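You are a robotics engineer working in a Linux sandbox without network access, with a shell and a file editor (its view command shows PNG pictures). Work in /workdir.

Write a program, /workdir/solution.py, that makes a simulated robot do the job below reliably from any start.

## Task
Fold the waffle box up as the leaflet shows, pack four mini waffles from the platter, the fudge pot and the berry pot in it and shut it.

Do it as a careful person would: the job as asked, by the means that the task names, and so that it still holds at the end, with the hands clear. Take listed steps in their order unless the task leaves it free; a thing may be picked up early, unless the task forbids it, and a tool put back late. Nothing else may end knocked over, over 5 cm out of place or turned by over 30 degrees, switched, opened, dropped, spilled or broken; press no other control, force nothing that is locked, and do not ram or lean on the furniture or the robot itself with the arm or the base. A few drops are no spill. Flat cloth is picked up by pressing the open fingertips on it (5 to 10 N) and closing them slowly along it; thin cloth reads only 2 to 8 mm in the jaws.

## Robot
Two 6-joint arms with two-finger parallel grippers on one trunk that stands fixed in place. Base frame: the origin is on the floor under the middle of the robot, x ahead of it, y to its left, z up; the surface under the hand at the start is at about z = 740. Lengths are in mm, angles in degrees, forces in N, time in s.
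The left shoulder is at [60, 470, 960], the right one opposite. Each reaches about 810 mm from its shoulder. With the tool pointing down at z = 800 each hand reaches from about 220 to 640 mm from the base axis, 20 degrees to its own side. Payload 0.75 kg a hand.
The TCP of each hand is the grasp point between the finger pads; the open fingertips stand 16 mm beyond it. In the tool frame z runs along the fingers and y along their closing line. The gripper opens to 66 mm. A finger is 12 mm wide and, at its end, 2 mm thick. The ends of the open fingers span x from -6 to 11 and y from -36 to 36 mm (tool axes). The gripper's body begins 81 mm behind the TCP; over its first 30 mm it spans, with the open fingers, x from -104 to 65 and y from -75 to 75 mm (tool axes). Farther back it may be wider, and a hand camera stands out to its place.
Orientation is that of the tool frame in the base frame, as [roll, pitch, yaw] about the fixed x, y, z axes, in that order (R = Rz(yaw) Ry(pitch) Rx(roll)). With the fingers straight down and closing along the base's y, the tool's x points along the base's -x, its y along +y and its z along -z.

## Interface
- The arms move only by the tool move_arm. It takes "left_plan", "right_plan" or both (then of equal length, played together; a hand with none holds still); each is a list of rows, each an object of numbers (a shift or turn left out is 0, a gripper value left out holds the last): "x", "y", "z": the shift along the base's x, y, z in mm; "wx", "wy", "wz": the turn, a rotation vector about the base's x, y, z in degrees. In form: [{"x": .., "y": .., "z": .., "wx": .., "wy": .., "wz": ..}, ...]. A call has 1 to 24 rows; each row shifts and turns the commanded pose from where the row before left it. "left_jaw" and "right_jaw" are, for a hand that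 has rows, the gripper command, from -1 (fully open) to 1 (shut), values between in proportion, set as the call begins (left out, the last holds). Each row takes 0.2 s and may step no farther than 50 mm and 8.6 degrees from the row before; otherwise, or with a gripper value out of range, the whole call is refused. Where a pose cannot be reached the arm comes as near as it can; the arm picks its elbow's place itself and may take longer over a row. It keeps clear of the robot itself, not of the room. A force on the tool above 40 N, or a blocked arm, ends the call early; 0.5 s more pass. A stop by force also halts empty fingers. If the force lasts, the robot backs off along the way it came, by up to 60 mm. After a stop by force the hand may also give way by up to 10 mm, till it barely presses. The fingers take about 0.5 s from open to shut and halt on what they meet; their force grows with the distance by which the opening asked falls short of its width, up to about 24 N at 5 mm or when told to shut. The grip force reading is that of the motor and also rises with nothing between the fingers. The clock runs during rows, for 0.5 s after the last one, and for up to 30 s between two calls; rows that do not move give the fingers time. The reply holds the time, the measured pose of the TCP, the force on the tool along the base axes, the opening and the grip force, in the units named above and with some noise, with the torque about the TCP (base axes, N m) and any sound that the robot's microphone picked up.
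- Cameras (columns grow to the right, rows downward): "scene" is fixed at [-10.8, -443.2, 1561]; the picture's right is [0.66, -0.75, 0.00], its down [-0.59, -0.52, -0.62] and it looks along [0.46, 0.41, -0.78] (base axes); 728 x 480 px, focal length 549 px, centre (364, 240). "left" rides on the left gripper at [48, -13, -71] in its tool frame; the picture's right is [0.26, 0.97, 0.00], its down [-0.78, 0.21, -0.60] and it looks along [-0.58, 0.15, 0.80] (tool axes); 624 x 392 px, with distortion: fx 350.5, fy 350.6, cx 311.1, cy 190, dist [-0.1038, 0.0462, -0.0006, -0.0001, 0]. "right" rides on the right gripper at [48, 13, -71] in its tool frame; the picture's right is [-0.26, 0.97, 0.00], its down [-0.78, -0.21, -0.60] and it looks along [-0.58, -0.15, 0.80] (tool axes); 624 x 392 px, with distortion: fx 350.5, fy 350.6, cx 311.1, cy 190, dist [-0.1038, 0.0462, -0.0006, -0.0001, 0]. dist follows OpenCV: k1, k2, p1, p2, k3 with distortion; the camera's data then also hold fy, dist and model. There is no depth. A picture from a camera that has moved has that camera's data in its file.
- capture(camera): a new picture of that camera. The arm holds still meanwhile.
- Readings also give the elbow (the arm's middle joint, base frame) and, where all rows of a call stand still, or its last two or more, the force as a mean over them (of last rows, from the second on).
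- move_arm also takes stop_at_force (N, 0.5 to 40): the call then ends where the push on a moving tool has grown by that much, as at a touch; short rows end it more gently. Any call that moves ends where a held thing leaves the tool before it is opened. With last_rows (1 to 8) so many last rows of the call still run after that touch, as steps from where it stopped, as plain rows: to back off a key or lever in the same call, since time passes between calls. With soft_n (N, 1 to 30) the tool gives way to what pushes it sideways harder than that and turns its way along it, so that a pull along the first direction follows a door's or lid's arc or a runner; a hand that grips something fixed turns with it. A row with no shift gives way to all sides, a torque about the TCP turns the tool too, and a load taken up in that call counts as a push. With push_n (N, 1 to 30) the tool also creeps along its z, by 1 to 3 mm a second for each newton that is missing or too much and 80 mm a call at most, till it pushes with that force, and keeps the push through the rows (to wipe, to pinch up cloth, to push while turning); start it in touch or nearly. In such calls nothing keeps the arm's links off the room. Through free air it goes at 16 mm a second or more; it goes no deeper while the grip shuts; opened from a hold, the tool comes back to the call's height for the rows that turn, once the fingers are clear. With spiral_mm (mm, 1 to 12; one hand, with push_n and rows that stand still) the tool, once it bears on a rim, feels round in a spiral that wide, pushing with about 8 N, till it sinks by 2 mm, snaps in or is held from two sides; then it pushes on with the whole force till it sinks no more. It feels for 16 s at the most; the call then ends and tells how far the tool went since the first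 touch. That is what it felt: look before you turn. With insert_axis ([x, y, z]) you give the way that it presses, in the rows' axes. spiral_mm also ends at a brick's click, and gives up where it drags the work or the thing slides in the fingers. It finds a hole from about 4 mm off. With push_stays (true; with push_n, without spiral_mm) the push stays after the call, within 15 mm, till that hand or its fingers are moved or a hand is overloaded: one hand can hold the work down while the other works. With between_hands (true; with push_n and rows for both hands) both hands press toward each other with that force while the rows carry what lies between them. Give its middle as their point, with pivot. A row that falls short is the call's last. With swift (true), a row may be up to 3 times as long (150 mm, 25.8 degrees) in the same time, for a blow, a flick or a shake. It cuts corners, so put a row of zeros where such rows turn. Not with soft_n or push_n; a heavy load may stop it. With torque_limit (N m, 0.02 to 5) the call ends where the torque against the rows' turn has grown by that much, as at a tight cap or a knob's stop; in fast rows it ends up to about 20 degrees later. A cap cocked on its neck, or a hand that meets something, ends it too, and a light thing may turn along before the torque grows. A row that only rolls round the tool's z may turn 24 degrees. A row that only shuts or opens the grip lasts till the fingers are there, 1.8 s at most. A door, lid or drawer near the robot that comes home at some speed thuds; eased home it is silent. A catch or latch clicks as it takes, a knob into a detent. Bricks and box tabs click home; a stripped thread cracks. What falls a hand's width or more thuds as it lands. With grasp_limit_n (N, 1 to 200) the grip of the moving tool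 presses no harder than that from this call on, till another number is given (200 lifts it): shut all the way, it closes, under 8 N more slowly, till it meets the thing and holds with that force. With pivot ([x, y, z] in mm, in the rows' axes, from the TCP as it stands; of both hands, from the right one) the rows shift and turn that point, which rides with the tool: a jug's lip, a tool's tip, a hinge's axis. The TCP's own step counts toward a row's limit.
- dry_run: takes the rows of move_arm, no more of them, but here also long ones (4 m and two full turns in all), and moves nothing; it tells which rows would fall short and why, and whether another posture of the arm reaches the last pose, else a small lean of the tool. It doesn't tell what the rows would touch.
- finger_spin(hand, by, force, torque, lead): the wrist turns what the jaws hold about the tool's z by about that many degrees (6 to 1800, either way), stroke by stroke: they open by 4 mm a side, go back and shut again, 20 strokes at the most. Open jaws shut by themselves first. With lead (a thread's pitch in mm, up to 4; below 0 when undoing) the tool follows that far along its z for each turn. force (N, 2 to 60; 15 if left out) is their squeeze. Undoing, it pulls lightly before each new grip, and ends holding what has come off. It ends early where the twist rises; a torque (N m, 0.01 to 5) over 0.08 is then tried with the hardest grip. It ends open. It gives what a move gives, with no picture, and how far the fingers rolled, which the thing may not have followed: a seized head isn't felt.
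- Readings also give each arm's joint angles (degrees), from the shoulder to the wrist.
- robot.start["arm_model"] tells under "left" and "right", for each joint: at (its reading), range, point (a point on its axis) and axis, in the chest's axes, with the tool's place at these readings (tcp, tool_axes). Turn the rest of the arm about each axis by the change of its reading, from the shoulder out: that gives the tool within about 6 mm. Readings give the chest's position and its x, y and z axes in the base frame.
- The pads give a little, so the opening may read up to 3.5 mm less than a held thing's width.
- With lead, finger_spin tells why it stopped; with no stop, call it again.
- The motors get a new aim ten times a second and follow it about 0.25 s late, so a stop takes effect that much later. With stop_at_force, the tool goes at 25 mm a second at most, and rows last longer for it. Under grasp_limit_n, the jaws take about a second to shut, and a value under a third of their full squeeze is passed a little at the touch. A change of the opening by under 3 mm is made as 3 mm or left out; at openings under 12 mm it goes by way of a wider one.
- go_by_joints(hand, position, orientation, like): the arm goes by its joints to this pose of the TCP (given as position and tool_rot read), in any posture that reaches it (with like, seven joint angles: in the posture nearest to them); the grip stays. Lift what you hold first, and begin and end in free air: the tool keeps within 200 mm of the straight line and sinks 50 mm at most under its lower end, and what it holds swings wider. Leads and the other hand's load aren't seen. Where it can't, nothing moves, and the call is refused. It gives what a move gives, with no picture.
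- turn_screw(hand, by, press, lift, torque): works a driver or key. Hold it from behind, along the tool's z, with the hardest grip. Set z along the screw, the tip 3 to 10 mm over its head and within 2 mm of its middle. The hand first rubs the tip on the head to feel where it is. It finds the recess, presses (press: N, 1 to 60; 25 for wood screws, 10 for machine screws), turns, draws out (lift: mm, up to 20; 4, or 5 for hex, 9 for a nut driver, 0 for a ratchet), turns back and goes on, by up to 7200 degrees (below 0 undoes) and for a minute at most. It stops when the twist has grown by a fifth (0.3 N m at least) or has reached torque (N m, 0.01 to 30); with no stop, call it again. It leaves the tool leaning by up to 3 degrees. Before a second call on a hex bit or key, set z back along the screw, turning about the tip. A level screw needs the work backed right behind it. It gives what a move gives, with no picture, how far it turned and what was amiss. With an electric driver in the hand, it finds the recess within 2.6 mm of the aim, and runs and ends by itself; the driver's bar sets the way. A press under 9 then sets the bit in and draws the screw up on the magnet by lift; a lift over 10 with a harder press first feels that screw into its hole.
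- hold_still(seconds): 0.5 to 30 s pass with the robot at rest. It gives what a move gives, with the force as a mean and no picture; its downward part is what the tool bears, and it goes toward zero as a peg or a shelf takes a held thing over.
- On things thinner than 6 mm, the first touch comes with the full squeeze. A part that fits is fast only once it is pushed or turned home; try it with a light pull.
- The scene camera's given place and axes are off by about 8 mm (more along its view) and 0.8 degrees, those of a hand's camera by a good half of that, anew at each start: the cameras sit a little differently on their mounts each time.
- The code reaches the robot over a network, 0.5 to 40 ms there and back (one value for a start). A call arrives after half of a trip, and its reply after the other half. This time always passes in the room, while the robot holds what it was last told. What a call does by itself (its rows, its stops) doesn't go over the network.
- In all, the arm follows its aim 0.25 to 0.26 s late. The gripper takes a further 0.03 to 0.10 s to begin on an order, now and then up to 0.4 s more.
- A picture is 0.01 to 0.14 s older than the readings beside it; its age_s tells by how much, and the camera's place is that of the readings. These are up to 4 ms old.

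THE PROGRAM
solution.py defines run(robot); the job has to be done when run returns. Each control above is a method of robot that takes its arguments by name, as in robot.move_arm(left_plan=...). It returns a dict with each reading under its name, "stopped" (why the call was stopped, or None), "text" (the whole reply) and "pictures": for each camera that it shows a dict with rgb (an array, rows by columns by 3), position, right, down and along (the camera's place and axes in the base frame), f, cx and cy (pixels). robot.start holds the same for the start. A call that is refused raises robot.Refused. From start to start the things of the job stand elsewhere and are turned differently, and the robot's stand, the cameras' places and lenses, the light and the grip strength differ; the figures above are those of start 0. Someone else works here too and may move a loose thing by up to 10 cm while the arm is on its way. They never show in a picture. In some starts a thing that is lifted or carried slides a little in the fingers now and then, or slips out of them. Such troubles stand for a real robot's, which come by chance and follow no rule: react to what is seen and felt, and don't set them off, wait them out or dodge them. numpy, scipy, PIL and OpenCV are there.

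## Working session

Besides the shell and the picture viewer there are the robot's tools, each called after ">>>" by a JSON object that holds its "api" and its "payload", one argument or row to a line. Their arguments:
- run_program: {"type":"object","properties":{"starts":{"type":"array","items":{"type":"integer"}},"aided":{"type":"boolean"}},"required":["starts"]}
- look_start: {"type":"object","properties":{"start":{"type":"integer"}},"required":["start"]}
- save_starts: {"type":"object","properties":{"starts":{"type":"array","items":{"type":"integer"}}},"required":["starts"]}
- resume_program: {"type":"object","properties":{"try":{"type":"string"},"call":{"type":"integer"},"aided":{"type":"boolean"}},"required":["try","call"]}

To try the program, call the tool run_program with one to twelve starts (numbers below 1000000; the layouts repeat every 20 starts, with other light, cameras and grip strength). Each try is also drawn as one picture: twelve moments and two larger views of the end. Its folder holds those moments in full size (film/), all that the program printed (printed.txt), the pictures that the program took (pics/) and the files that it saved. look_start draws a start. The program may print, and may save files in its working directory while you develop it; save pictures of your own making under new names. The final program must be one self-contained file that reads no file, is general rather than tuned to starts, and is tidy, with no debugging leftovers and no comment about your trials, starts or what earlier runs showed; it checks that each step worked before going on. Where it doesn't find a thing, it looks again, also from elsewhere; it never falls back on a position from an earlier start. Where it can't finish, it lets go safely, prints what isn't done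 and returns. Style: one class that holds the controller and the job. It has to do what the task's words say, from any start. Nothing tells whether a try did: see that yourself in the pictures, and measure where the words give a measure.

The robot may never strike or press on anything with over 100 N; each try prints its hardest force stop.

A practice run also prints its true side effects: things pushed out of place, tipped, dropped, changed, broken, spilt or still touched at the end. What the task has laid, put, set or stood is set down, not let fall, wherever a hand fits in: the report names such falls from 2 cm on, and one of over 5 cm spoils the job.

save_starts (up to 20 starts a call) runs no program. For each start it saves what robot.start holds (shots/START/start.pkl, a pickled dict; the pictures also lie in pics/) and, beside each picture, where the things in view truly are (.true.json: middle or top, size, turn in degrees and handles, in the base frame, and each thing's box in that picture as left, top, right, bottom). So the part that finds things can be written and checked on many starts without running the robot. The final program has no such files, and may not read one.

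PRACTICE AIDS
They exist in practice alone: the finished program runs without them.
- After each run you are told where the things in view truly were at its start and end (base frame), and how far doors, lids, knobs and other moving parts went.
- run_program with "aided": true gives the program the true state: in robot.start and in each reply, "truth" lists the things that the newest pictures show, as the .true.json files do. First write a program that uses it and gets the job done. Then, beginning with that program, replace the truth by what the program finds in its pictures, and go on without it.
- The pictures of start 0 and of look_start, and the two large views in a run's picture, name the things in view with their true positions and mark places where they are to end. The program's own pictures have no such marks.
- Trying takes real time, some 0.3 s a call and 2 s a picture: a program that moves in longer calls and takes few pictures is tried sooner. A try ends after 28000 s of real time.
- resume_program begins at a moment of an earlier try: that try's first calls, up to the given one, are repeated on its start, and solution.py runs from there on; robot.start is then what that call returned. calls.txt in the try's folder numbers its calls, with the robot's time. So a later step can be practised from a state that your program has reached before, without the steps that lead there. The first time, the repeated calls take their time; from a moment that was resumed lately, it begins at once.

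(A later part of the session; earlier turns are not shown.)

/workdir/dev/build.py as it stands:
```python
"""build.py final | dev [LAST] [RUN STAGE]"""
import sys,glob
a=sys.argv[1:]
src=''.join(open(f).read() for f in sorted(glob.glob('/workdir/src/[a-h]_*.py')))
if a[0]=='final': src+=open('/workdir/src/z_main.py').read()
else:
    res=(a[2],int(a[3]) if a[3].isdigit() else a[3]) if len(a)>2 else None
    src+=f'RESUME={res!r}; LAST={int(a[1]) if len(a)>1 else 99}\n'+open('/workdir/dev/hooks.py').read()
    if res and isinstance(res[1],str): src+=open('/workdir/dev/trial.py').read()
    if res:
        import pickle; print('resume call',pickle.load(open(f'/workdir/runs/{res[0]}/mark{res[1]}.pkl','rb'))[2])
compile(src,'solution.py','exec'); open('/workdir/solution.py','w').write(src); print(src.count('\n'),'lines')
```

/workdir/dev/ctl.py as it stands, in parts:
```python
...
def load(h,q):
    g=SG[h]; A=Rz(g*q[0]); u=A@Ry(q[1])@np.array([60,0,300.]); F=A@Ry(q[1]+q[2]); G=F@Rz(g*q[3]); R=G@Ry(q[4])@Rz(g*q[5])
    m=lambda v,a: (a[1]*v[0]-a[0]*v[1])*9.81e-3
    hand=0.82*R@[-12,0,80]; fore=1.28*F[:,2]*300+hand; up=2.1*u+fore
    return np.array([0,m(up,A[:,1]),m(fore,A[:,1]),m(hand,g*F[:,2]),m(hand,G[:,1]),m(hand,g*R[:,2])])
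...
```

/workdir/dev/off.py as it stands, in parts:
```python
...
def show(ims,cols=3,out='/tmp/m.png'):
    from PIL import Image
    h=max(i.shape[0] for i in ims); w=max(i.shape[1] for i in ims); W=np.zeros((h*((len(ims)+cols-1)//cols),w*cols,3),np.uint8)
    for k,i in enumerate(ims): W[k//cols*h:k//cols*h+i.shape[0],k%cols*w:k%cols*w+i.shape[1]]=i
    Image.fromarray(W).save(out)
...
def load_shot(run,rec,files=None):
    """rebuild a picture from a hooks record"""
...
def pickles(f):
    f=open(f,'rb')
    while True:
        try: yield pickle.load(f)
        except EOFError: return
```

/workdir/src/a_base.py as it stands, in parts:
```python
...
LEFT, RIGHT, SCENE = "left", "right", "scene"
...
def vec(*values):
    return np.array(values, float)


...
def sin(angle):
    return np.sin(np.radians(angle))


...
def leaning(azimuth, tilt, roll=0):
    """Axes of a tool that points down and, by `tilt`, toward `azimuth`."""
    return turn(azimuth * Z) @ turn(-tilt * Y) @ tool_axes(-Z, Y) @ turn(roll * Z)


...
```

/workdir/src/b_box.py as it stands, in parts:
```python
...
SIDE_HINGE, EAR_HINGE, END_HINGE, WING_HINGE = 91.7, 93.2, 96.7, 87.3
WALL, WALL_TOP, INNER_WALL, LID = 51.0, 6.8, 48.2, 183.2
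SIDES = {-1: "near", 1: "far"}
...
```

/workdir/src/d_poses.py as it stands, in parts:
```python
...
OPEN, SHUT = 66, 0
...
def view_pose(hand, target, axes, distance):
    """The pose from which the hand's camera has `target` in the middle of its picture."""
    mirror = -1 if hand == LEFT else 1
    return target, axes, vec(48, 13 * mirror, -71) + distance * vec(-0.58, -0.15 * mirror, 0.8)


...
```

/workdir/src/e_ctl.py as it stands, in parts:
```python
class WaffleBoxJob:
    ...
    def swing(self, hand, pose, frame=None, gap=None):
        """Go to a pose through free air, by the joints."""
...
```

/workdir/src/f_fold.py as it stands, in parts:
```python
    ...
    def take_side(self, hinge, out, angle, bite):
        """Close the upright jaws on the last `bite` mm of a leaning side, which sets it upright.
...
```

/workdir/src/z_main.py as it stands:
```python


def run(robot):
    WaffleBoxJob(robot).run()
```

```bash
cd /workdir && cut -c1-220 runs/095_start2/log.txt | head -60
```

```text
== 13 #530 t0 pack the waffles and the pots
  #534 t1174 look l (368 -30 3) d(-2.6 0.2 -0.6|1) 211:6
  #541 t1182 look r (368 -30 3) d(-3.2 0.1 -0.5|0) 294:12
    in box  free 6 strays 0
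      true m(82 -223 18|-7 0) m(-11 -299 18|-8 0) m(75 -307 18|-2 0) m(-3 -215 18|-3 0) f(167 -232 24|4 0) b(160 -315 24|-16 0)
    #543 seek w(78 -224|-7) w(72 -310|-3) w(-15 -301|-9) w(-6 -216|-3) p(162 -235|-3) p(154 -318|-3)
    #556 pick w(-6 -216|-3) az 0 h 8.0 True 45.5
  #575 t1219 look r (368 -30 4) d(-3.1 -0.1 -0.5|0) 301:11
    in box w(53 36|-1) free 5 strays 0
      true m(54 37 13|0 0) m(-11 -299 18|-9 0) m(74 -307 18|-3 0) f(167 -232 24|3 0) b(160 -315 24|-17 0) m(82 -223 18|-8 0)
    #577 seek w(77 -224|-8) w(72 -309|-4) w(-15 -301|-10) p(162 -234|-4) p(154 -317|-4) p(15 -594|-4)
    #592 pick w(-15 -301|-10) az -6 h 8.0 True 42.9
  #611 t1259 look r (368 -30 3) d(-3.2 0.2 -0.5|0) 298:11
    in box w(52 -1|-1) w(53 35|-3) free 5 strays 1
      true m(54 37 13|1 0) m(54 -25 13|1 0) m(74 -307 18|-2 0) m(82 -223 18|-7 0) f(167 -232 24|4 0) b(160 -315 24|-16 0)
    #624 pick w(52 -1|-1) az 92 h 3.0 False 32.9
  #627 t1279 look r (381 -30 6) d(-2.9 0.2 -0.2|0) 296:10
    in box w(49 -29|-2) free 5 strays 0
      true m(44 31 10|-4 0) m(50 -30 13|-2 0) m(49 -309 18|-5 0) m(59 -225 18|-10 0) f(145 -237 24|1 0) b(134 -320 24|-19 0)
    #629 seek w(55 -225|-10) w(46 -311|-5) p(140 -240|-6) p(128 -322|-6)
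    #642 pick w(46 -311|-5) az 1 h 8.0 True 45.9
  #658 t1316 look r (390 -28 6) d(-3.4 -0.4 -0.3|0) 305:10
    in box w(55 30|40) w(49 -30|-2) free 4 strays 0
      true m(43 23 10|-5 0) m(50 -31 13|-2 0) m(62 39 27|0 0) m(51 -226 18|-10 0) f(136 -238 24|1 0) b(126 -321 24|-19 0)
    #660 seek w(46 -225|-8) p(120 -323|-6) p(131 -239|-6)
    #675 pick w(46 -225|-8) az -2 h 8.0 True 45.1
  #697 t1358 look r (390 -28 6) d(-3.4 -0.3 -0.3|0) 308:9
    in box w(64 44|6) w(48 -10|4) w(-56 41|0) free 5 strays 2
      true m(43 23 10|-5 0) m(50 -31 13|-2 0) m(62 39 27|0 0) m(-54 41 13|0 0) f(136 -238 24|1 0) b(126 -321 24|-19 0)
    #710 pick w(48 -10|4) az 10 h 3.0 False 32.6
  #713 t1382 look r (389 -28 6) d(-3.6 -0.4 -0.2|0) 308:11
    in box w(52 32|42) w(33 -30|-1) w(-56 40|2) free 4 strays 1
      true m(42 26 10|-4 0) m(34 -34 10|11 0) m(61 43 27|-2 0) m(-55 41 13|0 0) f(136 -238 24|1 0) b(125 -321 24|-19 0)
    #728 pick w(33 -30|-1) az 95 h 3.0 False 65.9
  #731 t1404 look r (389 -30 6) d(-3.0 -0.9 -0.4|0) 301:11
    in box w(56 36|38) w(20 -56|19) w(-55 41|0) free 4 strays 1
      true m(43 26 10|-4 0) m(21 -54 10|22 0) m(62 44 27|-2 0) m(-54 40 13|0 0) f(138 -236 24|1 0) b(128 -320 24|-19 0)
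    #746 pick w(20 -56|19) az -65 h 3.0 True 45.1
  #768 t1445 look r (389 -30 6) d(-2.9 -0.1 -0.4|0) 311:9
    in box w(63 48|2) w(55 -32|-2) w(-55 42|0) free 4 strays 1
      true m(43 27 10|-4 0) m(57 -33 10|0 0) m(62 44 27|-2 0) m(-54 41 13|0 0) f(138 -235 24|1 0) b(128 -319 24|-19 0)
    #783 pick w(63 48|2) az 98 h 3.0 True 50.3
  #805 t1489 look r (389 -30 6) d(1.1 -101.1 90.6|0) Fw=90/92 bw=34/36 28:301 6:252
ERR pack:1452 look_in_box:1673 look_in_box:1361 approach:966 look:1637 look:926 the box is not seen as it should be
  #816 t1506 look  (389 -30 6) d(1.1 -101.1 90.6|0) 78:155 3:145
  #827 t1520 look  (389 -30 6) d(1.1 -101.1 90.6|0) 78:156 3:142
  #838 t1535 look  (389 -30 6) d(1.1 -101.1 90.6|0) 77:156 3:144
GAVE UP
  #849 peek end ([388.0, 71.0], -85.0, 0) N=90 Nbe=87 Nw=90 fw=89 top=88 in=91 bw=34
```

View /workdir/runs/095_start2/film.png

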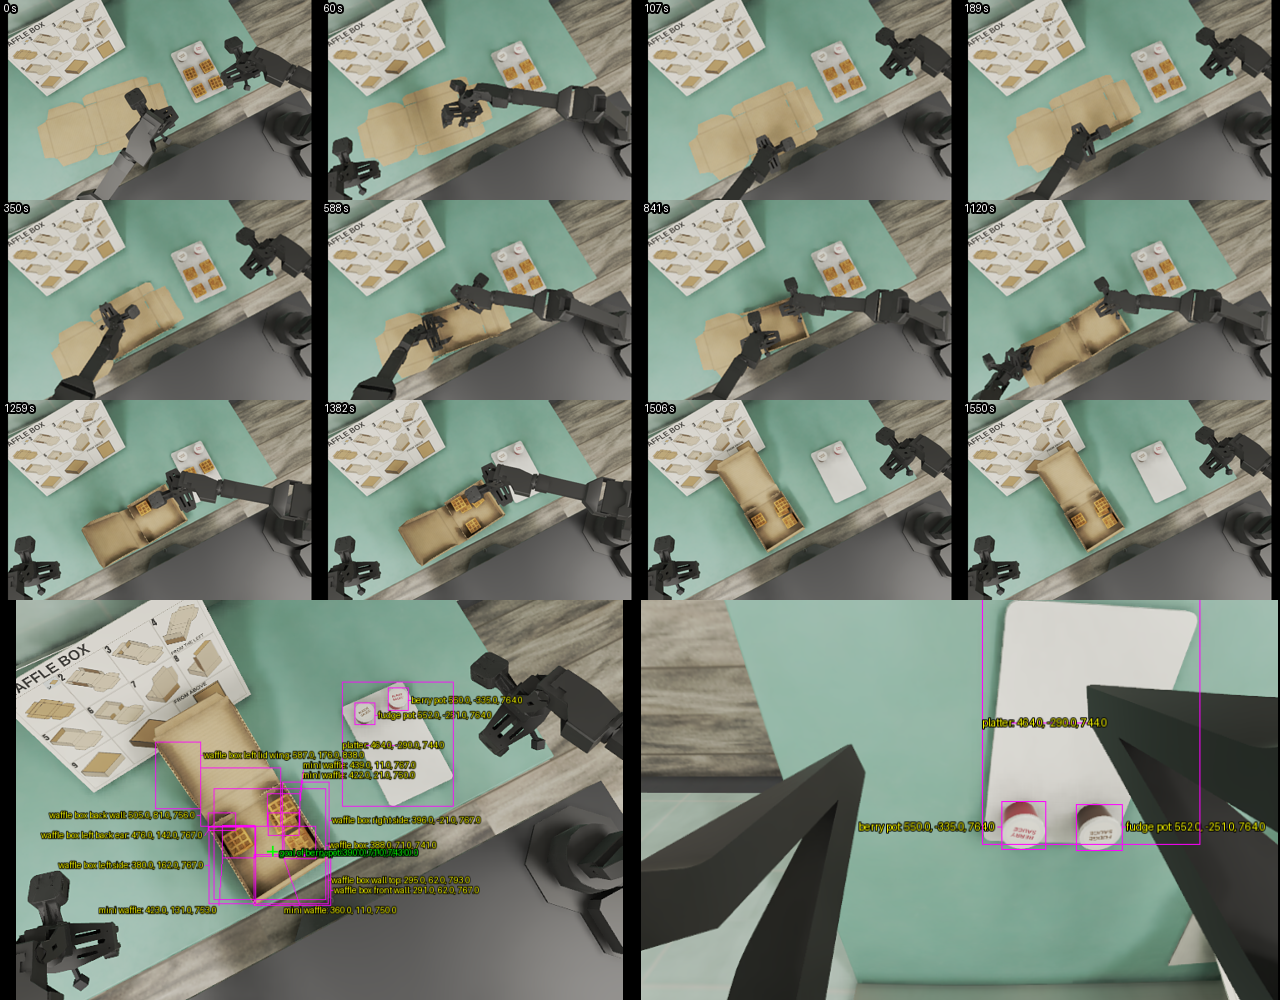

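```bash
cd /workdir && cat dev/off.py dev/g3.py dev/mont.py; python3 - <<'E'
import pickle
f=open('runs/095_start2/shots.pkl','rb')
while True:
    try: r=pickle.load(f)
    except EOFError: break
    if r['name']=='right': print(r['n'],r['by'],end='; ')
E
ls runs/095_start2/pics | head -8
```

```text
# offline helpers for the real program
import sys,pickle,json,glob,time
sys.path.insert(0,'/workdir/dev')
import numpy as np
np.set_printoptions(precision=2,suppress=True,linewidth=200)
for f in sorted(glob.glob('/workdir/src/[a-d]_*.py')): exec(compile(open(f).read(),f,'exec'))
def mk(name,raw,joints=None,gap=66,last={}):
    p=SimpleNamespace(name=name,eye=vec(*raw['position']),axes=Rotation.from_matrix(np.column_stack([raw[k] for k in ('right','down','along')])).as_matrix(),focal=vec(raw['f'],raw.get('fy',raw['f'])),centre=vec(raw['cx'],raw['cy']),distortion=vec(*raw.get('dist',(0,)*5)),joints=joints,rgb=raw['rgb'])
    t=p.tone=tones(raw['rgb'])
    if name!='scene': hide_fingers(p,gap)
    g=palette(p,t)
    if g is not None: last[name]=g
    table,warm=last[name]; p.tone=((t-table)/vec(warm,warm,1)).astype(np.float32); p.warm=warm
    return p
def overlay(p,state,scale=1):
    cam=aimed(p,state); im=p.rgb.copy(); card=posed_card(state)
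    if scale!=1: im=cv2.resize(im,None,fx=scale,fy=scale,interpolation=cv2.INTER_CUBIC)
    for u in project(cam,card.rim):
        if abs(u).max()<3000: cv2.circle(im,tuple(int(v) for v in ((u+.5)*scale-.5)*8),6,(255,0,0),-1,cv2.LINE_AA,3)
    return im
def show(ims,cols=3,out='/tmp/m.png'):
    from PIL import Image
    h=max(i.shape[0] for i in ims); w=max(i.shape[1] for i in ims); W=np.zeros((h*((len(ims)+cols-1)//cols),w*cols,3),np.uint8)
    for k,i in enumerate(ims): W[k//cols*h:k//cols*h+i.shape[0],k%cols*w:k%cols*w+i.shape[1]]=i
    Image.fromarray(W).save(out)
from PIL import Image
def load_shot(run,rec,files=None):
    """rebuild a picture from a hooks record"""
    fs=files or sorted(glob.glob(f'/workdir/runs/{run}/pics/*_{rec["name"]}.json'))
    lines=[l.split() for l in open(f'/workdir/runs/{run}/calls.txt')]
    caps=[int(l[0]) for l in lines if l[-1]=='capture' and l[0].isdigit()]
    allp=[f for f in sorted(glob.glob(f'/workdir/runs/{run}/pics/*.png'),key=lambda f:int(f.split('/')[-1].split('_')[0])) if not f.split('/')[-1].startswith('000_')]
    f=allp[caps.index(rec['n'])-len(caps)]
    assert rec['name'] in f,(f,rec['name'])
    rgb=np.array(Image.open(f).convert('RGB'))
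    p=SimpleNamespace(**rec,rgb=rgb,file=f); p.tone=tones(rgb)
    if p.name!='scene': hide_fingers(p,rec['gap'])
    table,warm=rec['palette']; p.tone=((p.tone-table)/vec(warm,warm,1)).astype(np.float32)
    return p
def pickles(f):
    f=open(f,'rb')
    while True:
        try: yield pickle.load(f)
        except EOFError: return
from g1 import *
def ld(f):
    raw=json.load(open(f.replace('.png','.json'))); raw['rgb']=np.array(Image.open(f).convert('RGB'))
    name=f.split('_')[-1][:-4]
    p=SimpleNamespace(name=name,eye=vec(*raw['position']),axes=np.column_stack([raw[k] for k in ('right','down','along')]),focal=vec(raw['f'],raw.get('fy',raw['f'])),centre=vec(raw['cx'],raw['cy']),distortion=vec(*raw.get('dist',(0,)*5)),rgb=raw['rgb'])
    t=tones(p.rgb); g=palette(p,t) or (vec(-.17,-.07,5.1),.44); p.tone=((t-g[0])/vec(g[1],g[1],1)).astype(np.float32); p.warm=g[1]; return p
def vis(p):
    t=np.moveaxis(p.tone,-1,0); return np.uint8(np.dstack([np.nan_to_num(f(*t)).clip(0,1) for f in (looks_like_sauce,looks_baked,looks_white)])*255)
if __name__=='__main__':
    ims=[]
    for f in sys.argv[1:]:
        p=ld('/workdir/runs/'+f); print(f,p.warm); ims+=[p.rgb,vis(p),cv2.applyColorMap(np.uint8((-p.tone[...,1]*170).clip(0,255)),cv2.COLORMAP_JET)[...,::-1]]
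    show(ims,3)
import sys
from PIL import Image, ImageDraw
def mont(files,out,cols=2,scale=1.0):
    import os
    if os.path.exists(out): os.remove(out)
    ims=[Image.open(f).convert('RGB') for f in files]
    w=max(i.width for i in ims); h=max(i.height for i in ims)
    w,h=int(w*scale),int(h*scale)
    W=Image.new('RGB',(w*cols,h*((len(ims)+cols-1)//cols)))
    for k,(i,f) in enumerate(zip(ims,files)):
        i=i.resize((int(i.width*scale),int(i.height*scale)),Image.LANCZOS)
        ImageDraw.Draw(i).text((3,3),f.split('/')[-1][:-4],fill=(255,0,0))
        W.paste(i,((k%cols)*w,(k//cols)*h))
    W.save(out)
if __name__=='__main__':
    mont(sys.argv[3:],'/tmp/m.png',int(sys.argv[1]),float(sys.argv[2]))
541 look; 543 seek; 546 pick_up; 560 put_down; 575 look; 577 seek; 580 pick_up; 598 put_down; 611 look; 614 pick_up; 627 look; 629 seek; 632 pick_up; 645 put_down; 658 look; 660 seek; 663 pick_up; 681 put_down; 697 look; 700 pick_up; 713 look; 716 pick_up; 731 look; 734 pick_up; 752 put_down; 768 look; 771 pick_up; 789 put_down; 805 look; 585_scene.json
585_scene.png
586_left.json
586_left.png
592_scene.json
592_scene.png
593_right.json
593_right.png
```

```bash
cd /workdir && cat > dev/p1.py <<'E'
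from off import *
def vis(p):
    t=np.moveaxis(p.tone,-1,0); return np.uint8(np.dstack([np.nan_to_num(f(*t)).clip(0,1) for f in (looks_like_sauce,looks_baked,looks_white)])*255)
if __name__=='__main__':
    run=sys.argv[1]; ns=[int(a) for a in sys.argv[2:]]
    ims=[]
    for r in pickles(f'/workdir/runs/{run}/shots.pkl'):
        if r['n'] in ns:
            p=load_shot(run,r); ims+=[p.rgb,vis(p)]
    show(ims,2)
E
python3 dev/p1.py 095_start2 611 598 614
```

```text
(no output)
```

View /tmp/m.png

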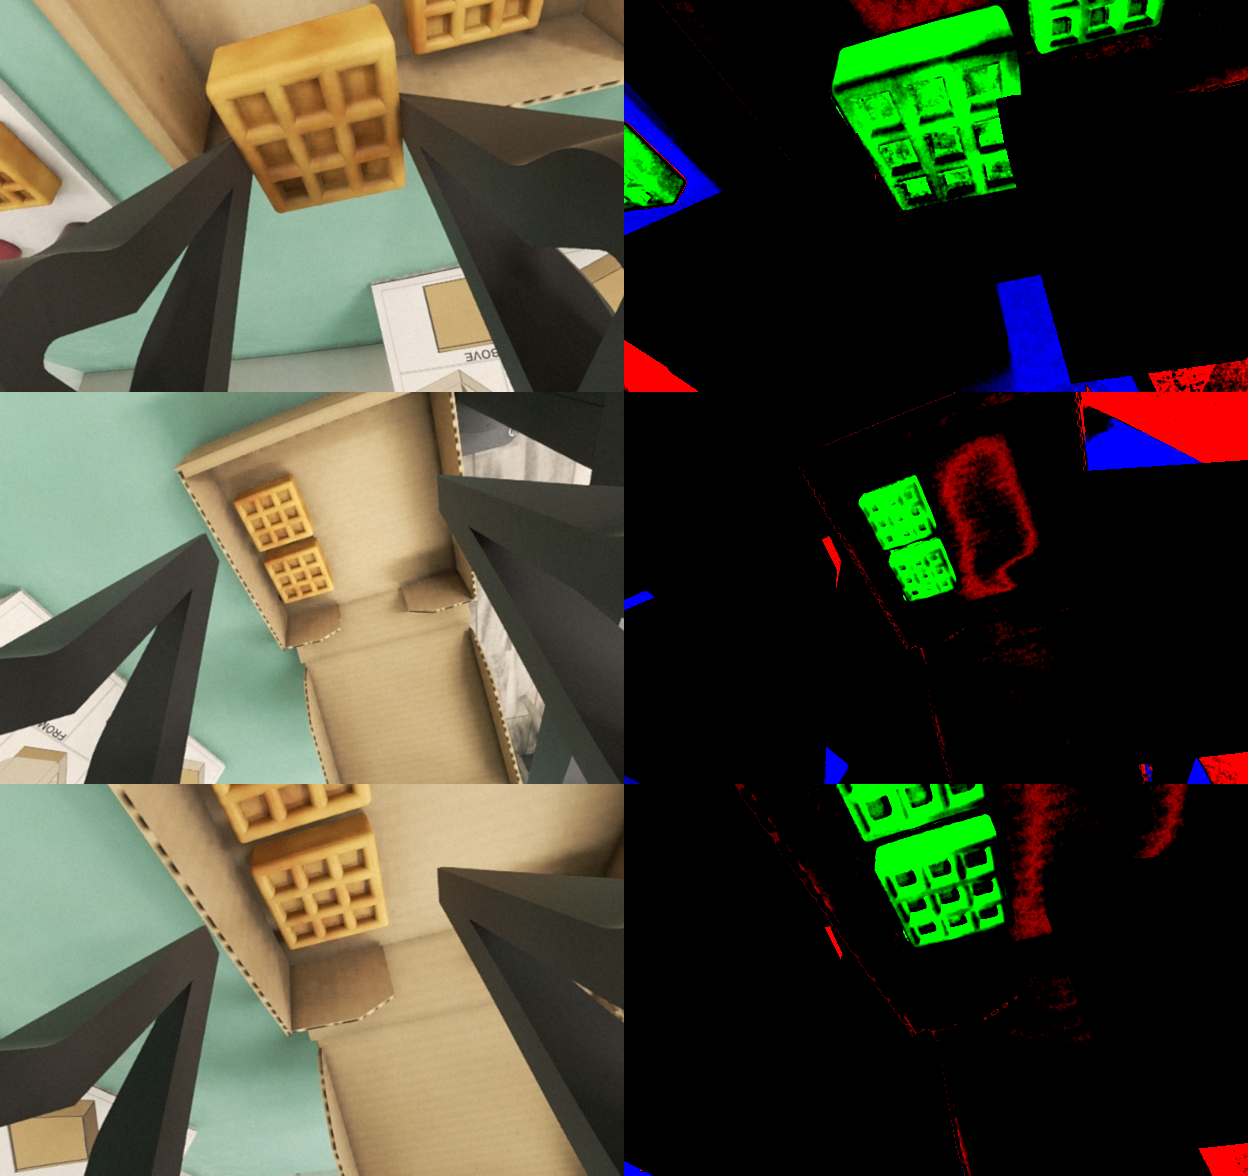

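```bash
cd /workdir; for s in 8 12 21 26; do echo "--- $s"; grep -B9 "^ERR.*check_hold" runs/094_start$s/trace.txt | grep -v "^--" | cut -c1-130 | head -22; done
```

```text
--- 8
    #103 take_side:1126 l -91.2,70.4,7.6 -157.1,70.5,7.9 g 65.9 0 F -1,2,2 lag 0,-0,0
    #104 take_side:1127 l -91.0,70.5,3.1 -156.9,70.6,3.4 g 65.9 0 F 1,1,2 lag 0,-1,-0
    #105 take_side:1128 l -90.7,70.1,2.3 -140.7,70.3,2.3 g 50.0 0 F -3,3,2 lag 1,-0,1
    #106 take_side:1129 l -94.2,69.0,3.6 -135.2,69.3,3.6 g 41.0 8 F -2,0,7 lag -0,1,-1
    #107 take_side:1130 l -83.8,70.3,30.7 -97.8,70.3,30.7 g 14.0 8 F -2,3,1 lag -0,-0,0
    #108 take_side:1132 l -86.1,70.2,30.9 g 9.0 33 F -0,1,9 lag -1,-0,-1
    #109 take_side:1132 l -85.1,69.0,35.0 g 6.5 27 F 1,0,-2 lag -3,1,-2
    #110 take_side:1132 l -86.3,69.9,37.1 g 5.8 24 F 2,1,-3 lag -2,0,-1
  #110 hold l gap 5.8 lag [-2.5  0.1 -0.8]
ERR fold_side:1170 bend_side:1145 take_side:1135 check_hold:1663 check_hold:1021 the left hand does not hold the card
    #143 take_side:1126 l -98.0,68.6,14.1 -161.0,69.2,14.0 g 63.0 0 F 0,-0,1 lag 1,1,-1
    #144 take_side:1127 l -98.0,69.0,8.8 -161.0,69.4,8.7 g 63.0 0 F 1,-0,3 lag 1,1,-0
    #145 take_side:1128 l -96.7,69.4,8.6 -134.9,69.4,8.5 g 38.2 0 F -1,4,1 lag 1,1,-0
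    #146 take_side:1129 l -100.8,69.6,8.7 -131.0,69.7,8.7 g 30.2 9 F -2,3,6 lag 1,0,-0
    #147 take_side:1130 l -88.1,68.8,27.4 g 6.5 8 F -3,4,2 lag 0,1,-0
    #148 take_side:1132 l -88.0,68.6,27.1 g 6.5 8 F 1,-2,3 lag -0,1,-1
    #149 take_side:1132 l -87.9,68.9,29.2 g 6.5 7 F 0,-0,-2 lag -1,1,0
    #150 take_side:1132 l -88.1,68.8,31.9 g 6.5 7 F 1,-0,-3 lag -0,1,1
  #150 hold l gap 6.5 lag [-0.3  1.2  0.6]
ERR fold_side:1170 bend_side:1145 take_side:1135 check_hold:1663 check_hold:1021 the left hand does not hold the card
    #292 take_side:1126 l 156.9,70.2,7.3 91.0,69.9,7.2 g 65.9 0 F 2,0,2 lag -0,-0,1
    #293 take_side:1127 l 156.4,70.3,2.0 90.5,70.1,1.9 g 65.9 0 F 1,0,3 lag 0,-0,1
--- 12
    #199 take_side:1126 l 158.7,70.8,9.8 93.1,70.4,9.7 g 65.6 0 F -6,5,1 lag -0,-1,-0
    #200 take_side:1127 l 159.1,70.2,5.5 93.5,69.8,5.5 g 65.6 0 F -6,5,2 lag -0,-0,-1
    #201 take_side:1128 l 138.6,70.0,3.3 94.0,70.0,3.1 g 44.6 0 F 7,-5,-3 lag -2,-0,1
    #202 take_side:1129 l 131.1,68.4,10.5 103.3,68.4,10.1 g 27.8 9 F 3,-2,2 lag -3,2,-6
    #203 take_side:1130 l 98.9,69.8,26.0 86.2,69.8,26.0 g 12.7 8 F 5,-5,-2 lag -1,0,1
    #204 take_side:1132 l 96.5,68.9,26.6 g 7.3 11 F -2,0,4 lag -1,1,-0
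    #205 take_side:1132 l 94.8,70.2,27.8 g 6.5 9 F 0,-2,-2 lag 0,-0,2
    #206 take_side:1132 l 94.6,70.4,30.1 g 6.2 8 F -1,-1,-3 lag 0,-0,2
  #206 hold l gap 6.2 lag [ 0.2 -0.5  2.4]
ERR fold_side:1170 bend_side:1145 take_side:1135 check_hold:1663 check_hold:1021 the left hand does not hold the card
--- 21
    #174 take_side:1126 l 156.6,70.3,6.4 90.9,70.2,6.3 g 65.7 0 F 7,-5,-2 lag -0,-0,2
    #175 take_side:1127 l 156.9,68.6,3.4 91.2,68.5,2.9 g 65.7 0 F -0,0,2 lag -0,1,-0
    #176 take_side:1128 l 139.5,69.1,2.4 90.6,69.0,2.2 g 48.9 0 F 6,-5,-2 lag -1,1,1
    #177 take_side:1129 l 130.9,68.6,9.1 100.5,68.5,8.8 g 30.4 9 F 0,1,3 lag -1,1,-6
    #178 take_side:1130 l 98.0,68.7,27.3 83.5,68.6,27.3 g 14.5 8 F 6,-5,-1 lag 0,1,1
    #179 take_side:1132 l 95.8,68.0,27.1 g 7.8 10 F 1,-1,1 lag -0,2,1
    #180 take_side:1132 l 94.6,69.6,30.6 g 7.3 10 F 2,-2,-2 lag 1,0,0
    #181 take_side:1132 l 93.9,70.0,32.7 g 7.1 9 F 1,-0,-2 lag 1,0,1
  #181 hold l gap 7.1 lag [1.3 0.  1.3]
ERR fold_side:1170 bend_side:1145 take_side:1135 check_hold:1663 check_hold:1021 the left hand does not hold the card
--- 26
    #120 take_side:1126 l -90.3,69.3,8.6 -156.3,69.5,8.4 g 66.0 0 F 1,-3,-4 lag -0,1,-0
    #121 take_side:1127 l -90.5,70.6,4.4 -156.5,70.9,4.1 g 66.0 0 F 2,-1,1 lag -0,-1,-1
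    #122 take_side:1128 l -90.0,71.6,3.0 -139.0,71.8,2.9 g 49.0 0 F -2,2,1 lag 0,-2,0
    #123 take_side:1129 l -93.3,70.7,3.1 -134.8,71.0,3.1 g 41.5 8 F -3,1,7 lag -0,-1,-0
    #124 take_side:1130 l -82.6,70.4,27.9 -97.0,70.5,27.8 g 14.4 3 F -1,2,1 lag -1,-0,0
    #125 take_side:1132 l -83.6,69.9,28.5 -94.1,70.0,28.4 g 10.5 31 F 1,2,10 lag -3,0,-1
    #126 take_side:1132 l -83.9,68.7,34.9 g 6.9 27 F 1,0,-1 lag -4,1,-4
    #127 take_side:1132 l -84.7,69.0,35.7 g 6.4 25 F 1,-0,-2 lag -4,1,-2
  #127 hold l gap 6.4 lag [-3.8  1.  -2.3]
ERR fold_side:1170 bend_side:1145 take_side:1135 check_hold:1663 check_hold:1021 the left hand does not hold the card
    #461 approach:965 l -114.6,132.6,100.1 -70.8,131.9,100.0 g 43.8 0 F -2,2,1 lag 1,1,-0
  #463 t887 look l (360 52 -7) d(-3.2 -3.1 0.8|0) Nbe=88/8 202:2
    #464 fold_ear:1187 l -107.8,137.5,33.5 -64.4,131.7,33.5 g 43.8 0 F 1,0,2 lag -0,-2,-1
    #465 fold_ear:1188 l -108.6,136.8,31.0 -65.2,131.1,30.9 g 43.8 0 F -2,3,1 lag 1,-1,2
    #466 fold_ear:1188 l -108.8,135.1,31.4 -65.4,129.0,31.3 g 43.8 0 F 0,0,-3 lag 1,1,2
    #467 fold_ear:1188 l -109.1,135.9,31.9 -65.7,130.1,31.8 g 43.8 0 F 2,-2,-3 lag 1,-0,1
    #468 fold_ear:1188 l -108.9,136.9,32.7 -65.5,130.9,32.4 g 43.8 0 F 0,1,-3 lag 1,-1,0
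    #469 fold_ear:1189 l -86.1,132.6,33.8 g 0.0 25 F 1,-0,-3 lag -0,0,-1
  #469 hold l gap 0.0 lag [-0.1  0.2 -0.8]
ERR fold_ear:1189 clamp:1017 check_hold:1663 check_hold:1021 the left hand does not hold the card
    #490 bring_tray:1060 r 26.2,-88.9,24.5 g 8.5 33 F -0,-2,14 lag 2,-0,0
    #491 approach:965 l -111.5,131.1,100.9 -67.6,130.8,101.0 g 43.9 0 F -2,1,2 lag -2,2,-1
```

```bash
cd /workdir && ls -d runs/08[7-9]* runs/09[0-3]* | tr '\n' ' '; echo; for d in runs/08[7-9]* runs/09[0-3]*; do grep -H -B3 -E "STOP|^ERR" $d/trace.txt 2>/dev/null | grep -A3 take_side | cut -c6-150 | head -12; done; echo; for s in 0 2 5 13; do echo "-- $s"; grep -E "take_side:11(29|30|32)" runs/094_start$s/trace.txt | awk '{for(i=1;i<=NF;i++) if($i=="g") printf "%s:%s/%s ",substr($2,13),$(i+1),$(i+2)}' | sed 's/29:/\n29:/g'; echo; done
```

```text
runs/087_start3 runs/088_start0 runs/088_start12 runs/088_start13 runs/088_start4 runs/088_start7 runs/088_start9 runs/089_start0 runs/089_start12 runs/089_start13 runs/089_start3 runs/089_start7 runs/089_start9 runs/090_start0 runs/091_start0 runs/092_start13 runs/093_start0 runs/093_start13 runs/093_start21 runs/093_start26 runs/093_start7 
092_start13/trace.txt-    #108 take_side:970 l -90.5,71.2,3.3 -156.2,70.8,3.3 g 65.7 0 F 0,1,2 lag -0,-1,-0
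092_start13/trace.txt-    #109 take_side:971 l -91.2,71.2,2.0 -140.0,70.8,2.1 g 48.8 0 F -3,4,1 lag 2,-1,1
092_start13/trace.txt-    #110 take_side:972 l -94.7,70.9,2.3 -136.1,70.7,2.5 g 41.4 9 F -2,2,7 lag 1,-1,1
092_start13/trace.txt:  #111 STOP stopped in row 4 (left hand): the held thing left the tool; the commanded pose i

-- 0

29:30.2/9 30:9.2/9 32:2.9/24 
29:2.5/11 30:2.3/10 32:2.0/24 
29:28.8/9 30:12.2/9 32:2.9/21 
29:2.5/10 30:2.3/10 32:2.0/24 
-- 2

29:34.4/9 30:11.5/8 32:2.6/34 
29:2.2/11 30:2.2/11 32:1.9/33 
29:29.6/9 30:14.8/8 32:2.2/33 
29:2.2/12 30:2.2/12 32:1.9/33 
29:2.2/12 30:2.2/12 32:1.9/33 
-- 5

29:32.2/9 30:11.0/7 32:2.8/34 
29:2.3/11 30:2.3/11 32:1.8/33 
29:28.1/8 30:11.5/7 32:4.1/10 32:3.9/9 32:3.9/9 
29:2.3/12 30:2.3/11 32:1.8/34 
-- 13

29:38.3/9 30:13.1/8 32:3.6/17 32:3.2/17 
29:2.5/10 30:2.3/10 32:2.0/24 
29:30.4/9 30:16.6/8 32:7.7/22 32:4.9/16 32:2.9/24 
29:3.2/10 30:2.3/9 32:2.0/24 
```

```bash
cd /workdir && grep -n -E "look|hold|ERR" runs/094_start8/log.txt | cut -c1-130 | sed -n 4,30p; cat > dev/trial.py <<'E'
def trial(job):
    sx=-1; panel, hinge, out = f"{SIDES[sx]} side", vec(sx * SIDE_HINGE, 70, 0), sx*X
    angle=job.folds[panel]
    job.swing(RIGHT, view_pose(RIGHT, vec(-100,70,30), leaning(92,28), 230), gap=OPEN)
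    job.trace=RIGHT
    job.take_side(hinge,out,angle,min(WALL*sin(angle),27))
E
python3 dev/build.py dev 99 094_start8 n$(grep -B1 -m1 "hold l" runs/094_start8/log.txt | head -1 | sed 's/ *#\([0-9]*\).*/\1/')
```

```text
7:  #61 t101 look l (386 74 -2) d(1.5 2.1 -0.1|0) 265:4
8:  #64 t103 look l (386 74 -2) d(1.4 2.5 -0.1|0) N=0/10 239:3
9:  #78 t128 look l (390 72 -2) d(1.3 1.4 0.1|0) N=8/10 221:4
10:  #89 t150 look l (396 70 -2) d(1.4 2.3 0.4|0) N=23/23 226:3
11:  #100 t172 look l (399 69 -1) d(2.1 1.5 0.7|0) N=27/27 237:3
12:  #110 hold l gap 5.8 lag [-2.5  0.1 -0.8]
13:ERR fold_side:1170 bend_side:1145 take_side:1135 check_hold:1663 check_hold:1021 the left hand does not hold the card
14:  #121 t205 look  (426 65 -2) d(2.0 1.8 0.2|0) 236:4
15:  #124 t211 look  (426 65 -2) d(2.1 1.7 0.2|0) 235:4
16:  #134 t224 look l (386 74 -1) d(2.1 1.7 0.0|0) N=39/40 267:4
17:  #137 t226 look l (386 74 -1) d(2.1 1.9 0.0|0) 242:3
18:  #150 hold l gap 6.5 lag [-0.3  1.2  0.6]
19:ERR fold_side:1170 bend_side:1145 take_side:1135 check_hold:1663 check_hold:1021 the left hand does not hold the card
20:  #161 t256 look  (410 73 -2) d(1.3 2.1 0.4|0) 234:4
21:  #164 t262 look  (410 73 -2) d(1.4 1.9 0.4|0) 231:3
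22:  #174 t274 look l (385 74 -1) d(1.7 1.4 0.2|0) 267:4
23:  #177 t276 look l (385 74 -1) d(1.6 1.5 0.2|0) 238:5
24:  #186 hold l gap 2.2 lag [-4.6  1.8 -1.3]
25:  #188 hold l gap 1.8 lag [-2.   1.2 -1.2]
26:  #194 t313 look l (386 74 0) d(2.0 2.2 0.3|0) N=80/80 277:4
27:  #203 hold l gap 1.8 lag [1.1 0.1 0.5]
28:  #205 hold l gap 2.5 lag [ 2.6  0.8 -1.5]
29:  #211 t366 look l (385 73 -0) d(1.7 2.0 -0.1|0) N=86/86 Nfe=-7/-6 Nbe=-7/-6 288:11
31:  #214 t369 look l (385 73 -0) d(1.9 1.7 -0.1|0) 284:9
32:  #224 t383 look l (384 73 0) d(1.8 1.0 0.2|0) 285:9
33:  #238 t407 look l (380 75 1) d(2.7 1.9 -0.1|0) F=6/6 274:11
34:  #250 t430 look l (375 76 2) d(2.8 2.0 0.7|0) 259:11
resume call 100
1708 lines
```

>>> {"api": "resume_program", "payload": {
  "try": "094_start8",
  "call": 100,
  "aided": true
}}

```text
start 8: the program ran to its end; ended at 196 s after 28 calls; force stops 0; side effects: wx box left side is still touched; picture: runs/096_start8/film.png
truly, at the start (base frame, mm): waffle box middle [460.0, 90.0, 741.0], turned -9.0 degrees; mini waffle middle [465.0, -321.0, 758.0], turned -88.0 degrees; waffle box inside top [460.0, 91.0, 743.0], turned -9.0 degrees; mini waffle middle [381.0, -235.0, 758.0], turned -89.0 degrees; mini waffle middle [379.0, -319.0, 758.0], turned -94.0 degrees; mini waffle middle [467.0, -237.0, 758.0], turned -93.0 degrees; fudge pot middle [553.0, -238.0, 764.0], turned -82.0 degrees; berry pot middle [551.0, -322.0, 764.0], turned -102.0 degrees; waffle box left front ear middle [325.0, -13.0, 741.0], turned to -0.0 degrees (shut 90.0, open 0.0); waffle box left side middle [344.0, 108.0, 741.0], turned to 0.0 degrees (shut 90.0, open 0.0); waffle box front wall middle [441.0, -31.0, 741.0], turned to -0.0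 degrees (shut 90.0, open 0.0); waffle box wall top middle [436.0, -60.0, 741.0], turned to -0.0 degrees (shut 90.0, open 0.0); waffle box inner wall middle [432.0, -88.0, 741.0], turned to 0.0 degrees (shut 90.0, open 0.0); waffle box left back ear middle [363.0, 228.0, 741.0], turned to 0.0 degrees (shut 90.0, open 0.0); waffle box right front ear middle [556.0, -49.0, 741.0], turned to -0.0 degrees (shut 90.0, open 0.0); platter middle [465.0, -279.0, 744.0], turned -91.0 degrees
truly, at the end (base frame, mm): waffle box middle [415.0, 65.0, 742.0], turned -2.0 degrees; mini waffle middle [465.0, -321.0, 758.0], turned -88.0 degrees; waffle box inside top [415.0, 67.0, 744.0], turned -2.0 degrees; mini waffle middle [381.0, -235.0, 758.0], turned -89.0 degrees; mini waffle middle [379.0, -319.0, 758.0], turned -94.0 degrees; mini waffle middle [467.0, -237.0, 758.0], turned -93.0 degrees; fudge pot middle [553.0, -238.0, 764.0], turned -82.0 degrees; berry pot middle [551.0, -322.0, 764.0], turned -102.0 degrees; waffle box left back ear middle [318.0, 189.0, 767.0], turned to 0.1 degrees (shut 90.0, open 0.0); waffle box left side middle [315.0, 68.0, 767.0], turned to 69.3 degrees (shut 90.0, open 0.0); waffle box left front ear middle [311.0, -55.0, 767.0], turned to 0.0 degrees (shut 90.0, open 0.0); waffle box back wall middle [418.0, 187.0, 742.0], turned to 0.0 degrees (shut 90.0, open 0.0); waffle box front wall middle [412.0, -57.0, 742.0], turned to 0.2 degrees (shut 90.0, open 0.0); waffle box left lid wing middle [314.0, 311.0, 743.0], turned to 0.3 degrees (shut 90.0, open 0.0); waffle box wall top middle [411.0, -86.0, 742.0], turned to 0.2 degrees (shut 90.0, open 0.0); waffle box inner wall middle [410.0, -114.0, 743.0], turned to 0.1 degrees (shut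 90.0, open 0.0)
truly, parts that move: waffle box left front ear turns from 90 (shut) to 0 (open) degrees: -0 at the start, -0 to -0 on the way, 0 at the end; waffle box left side turns from 90 (shut) to 0 (open) degrees: 0 at the start, 0 to 69.3 on the way, 69.3 at the end; waffle box front wall turns from 90 (shut) to 0 (open) degrees: -0 at the start, -0 to 0.4 on the way, 0.2 at the end; waffle box wall top turns from 90 (shut) to 0 (open) degrees: -0 at the start, -0 to 0.2 on the way, 0.2 at the end; waffle box inner wall turns from 90 (shut) to 0 (open) degrees: 0 at the start, 0 to 0.1 on the way, 0.1 at the end; waffle box left back ear turns from 90 (shut) to 0 (open) degrees: 0 at the start, 0 to 0.1 on the way, 0.1 at the end; waffle box right front ear turns from 90 (shut) to 0 (open) degrees: -0 at the start, -0 to -0 on the way, -0 at the end; waffle box left lid wing turns from 90 (shut) to 0 (open) degrees: 0 at the start, 0 to 0.3 on the way, 0.3 at the end
FAILED RuntimeError('the left hand does not hold the card')
```

```bash
cd /workdir && cut -c1-150 runs/096_start8/trace.txt; python3 dev/mont.py 2 1 $(ls runs/096_start8/pics/*right.png | tail -7 | sed -n '1p;3p;4p;7p')
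```

```text
    #101 trial:1706 r -151.6,-50.1,75.5 -85.7,-47.9,75.7 g 65.9 0 F -2,-4,1 lag 1,-4,-1
    #102 take_side:1124 l -90.8,69.5,46.8 -156.7,69.6,46.8 g 65.9 0 F 0,-0,-2 lag -0,0,1
  #103 peek  ([397.0, 67.0], -2.0, 0) N=27
    #104 take_side:1125 l -92.4,69.4,7.2 -158.3,69.7,7.6 g 65.9 0 F 0,1,2 lag 2,0,1
  #105 peek  ([397.0, 67.0], -2.0, 0) N=27
    #106 take_side:1126 l -90.5,69.8,6.6 -156.4,70.2,6.4 g 65.9 0 F 3,-3,-3 lag -0,0,2
  #107 peek  ([397.0, 67.0], -2.0, 0) N=27
    #108 take_side:1126 l -90.8,71.1,7.7 -156.7,71.1,7.7 g 65.9 0 F 1,-2,-3 lag -0,-1,0
  #109 peek  ([397.0, 67.0], -2.0, 0) N=27
    #110 take_side:1126 l -91.3,70.4,9.0 -157.2,70.5,9.0 g 65.9 0 F 1,-1,-3 lag 0,-0,-1
  #111 peek  ([397.0, 67.0], -2.0, 0) N=27
    #112 take_side:1126 l -90.3,68.4,8.7 -156.2,68.5,8.6 g 65.9 0 F -2,3,2 lag -1,2,-1
  #113 peek  ([397.0, 67.0], -2.0, 0) N=27
    #114 take_side:1127 l -88.4,65.7,5.2 -154.3,65.7,4.6 g 65.9 0 F -1,0,1 lag -2,4,-2
  #115 peek  ([397.0, 67.0], -2.0, 0) N=27
    #116 take_side:1128 l -90.7,68.6,2.6 -140.7,68.6,2.5 g 50.0 0 F -3,4,2 lag 1,1,0
  #117 peek  ([398.0, 67.0], -2.0, 0) N=25
    #118 take_side:1129 l -94.8,68.1,3.9 -134.8,68.0,3.9 g 40.0 9 F -2,3,7 lag -0,2,-1
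  #119 peek  ([398.0, 67.0], -1.0, 0) N=26
    #120 take_side:1130 l -84.8,69.1,30.6 -98.5,69.1,30.7 g 13.7 8 F -2,4,1 lag 0,1,0
  #121 peek  ([427.0, 66.0], -2.0, 2) N=42
    #122 take_side:1132 l -86.5,69.0,31.4 g 8.6 33 F 0,0,11 lag -1,1,-1
  #123 peek  ([422.0, 65.0], -2.0, 0) N=56
    #124 take_side:1132 l -86.0,68.0,35.5 g 6.5 27 F 0,-0,-1 lag -2,2,-2
  #125 peek  ([418.0, 65.0], -2.0, 0) N=65
    #126 take_side:1132 l -86.5,67.7,38.5 g 5.4 24 F 3,-2,-2 lag -3,2,-2
  #127 peek  ([415.0, 65.0], -2.0, 0) N=69
  #127 hold l gap 5.4 lag [-2.5  2.3 -2.2]
run:1692 trial:1708 take_side:1135 check_hold:1663 check_hold:1021 RuntimeError('the left hand does not hold the card')
  #128 peek end ([415.0, 65.0], -2.0, 0) N=69
```

View /tmp/m.png

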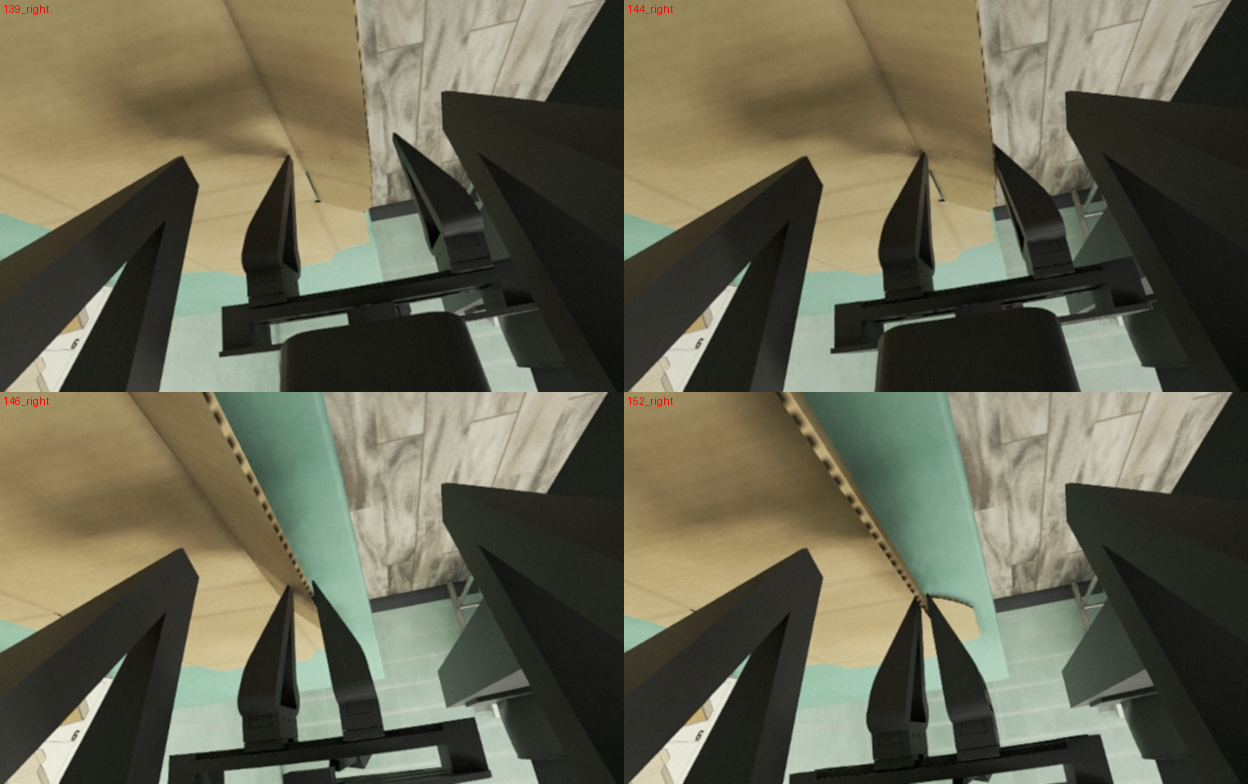

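```bash
cd /workdir && for d in runs/087* runs/089* runs/09[0-3]*; do echo "-- $d"; grep -E "take_side|STOP" $d/trace.txt | awk '/STOP/{printf "STOP "} {for(i=1;i<=NF;i++) if($i=="g" && $(i+1)<52) printf "%s:%s/%s ",substr($2,11),$(i+1),$(i+2)}'; echo; done | cut -c1-420; grep -A8 "#109 take" runs/092_start13/trace.txt | cut -c1-130
```

```text
-- runs/087_start3

-- runs/089_start0

-- runs/089_start12

-- runs/089_start13

-- runs/089_start3

-- runs/089_start7

-- runs/089_start9

-- runs/090_start0

-- runs/091_start0

-- runs/092_start13
971:48.8/0 972:41.4/9 STOP 973:12.8/8 975:3.2/19 
-- runs/093_start0

-- runs/093_start13

-- runs/093_start21

-- runs/093_start26

-- runs/093_start7

    #109 take_side:971 l -91.2,71.2,2.0 -140.0,70.8,2.1 g 48.8 0 F -3,4,1 lag 2,-1,1
    #110 take_side:972 l -94.7,70.9,2.3 -136.1,70.7,2.5 g 41.4 9 F -2,2,7 lag 1,-1,1
  #111 STOP stopped in row 4 (left hand): the held thing left the tool; the commanded pose i
    #114 take_side:973 l -85.5,69.8,26.4 -98.3,69.9,26.5 g 12.8 8 F -2,4,1 lag 1,0,1
    #115 take_side:975 l -86.7,70.0,27.0 g 3.2 19 F 3,-0,7 lag -3,-0,0
  #115 hold l gap 3.2 lag [-3.4 -0.   0.1]
    #116 carry:863 l -100.9,72.2,27.7 g 2.9 18 F 4,-5,-2 lag -3,2,-1
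    #117 bend_side:994 l -71.4,70.1,19.4 g 2.3 16 F -3,2,7 lag -1,-0,-1
  #117 hold l gap 2.3 lag [-1.3 -0.1 -0.6]grep: runs/087_start3/trace.txt: No such file or directory
grep: runs/089_start0/trace.txt: No such file or directory
grep: runs/089_start12/trace.txt: No such file or directory
grep: runs/089_start13/trace.txt: No such file or directory
grep: runs/089_start3/trace.txt: No such file or directory
grep: runs/089_start7/trace.txt: No such file or directory
grep: runs/089_start9/trace.txt: No such file or directory
```

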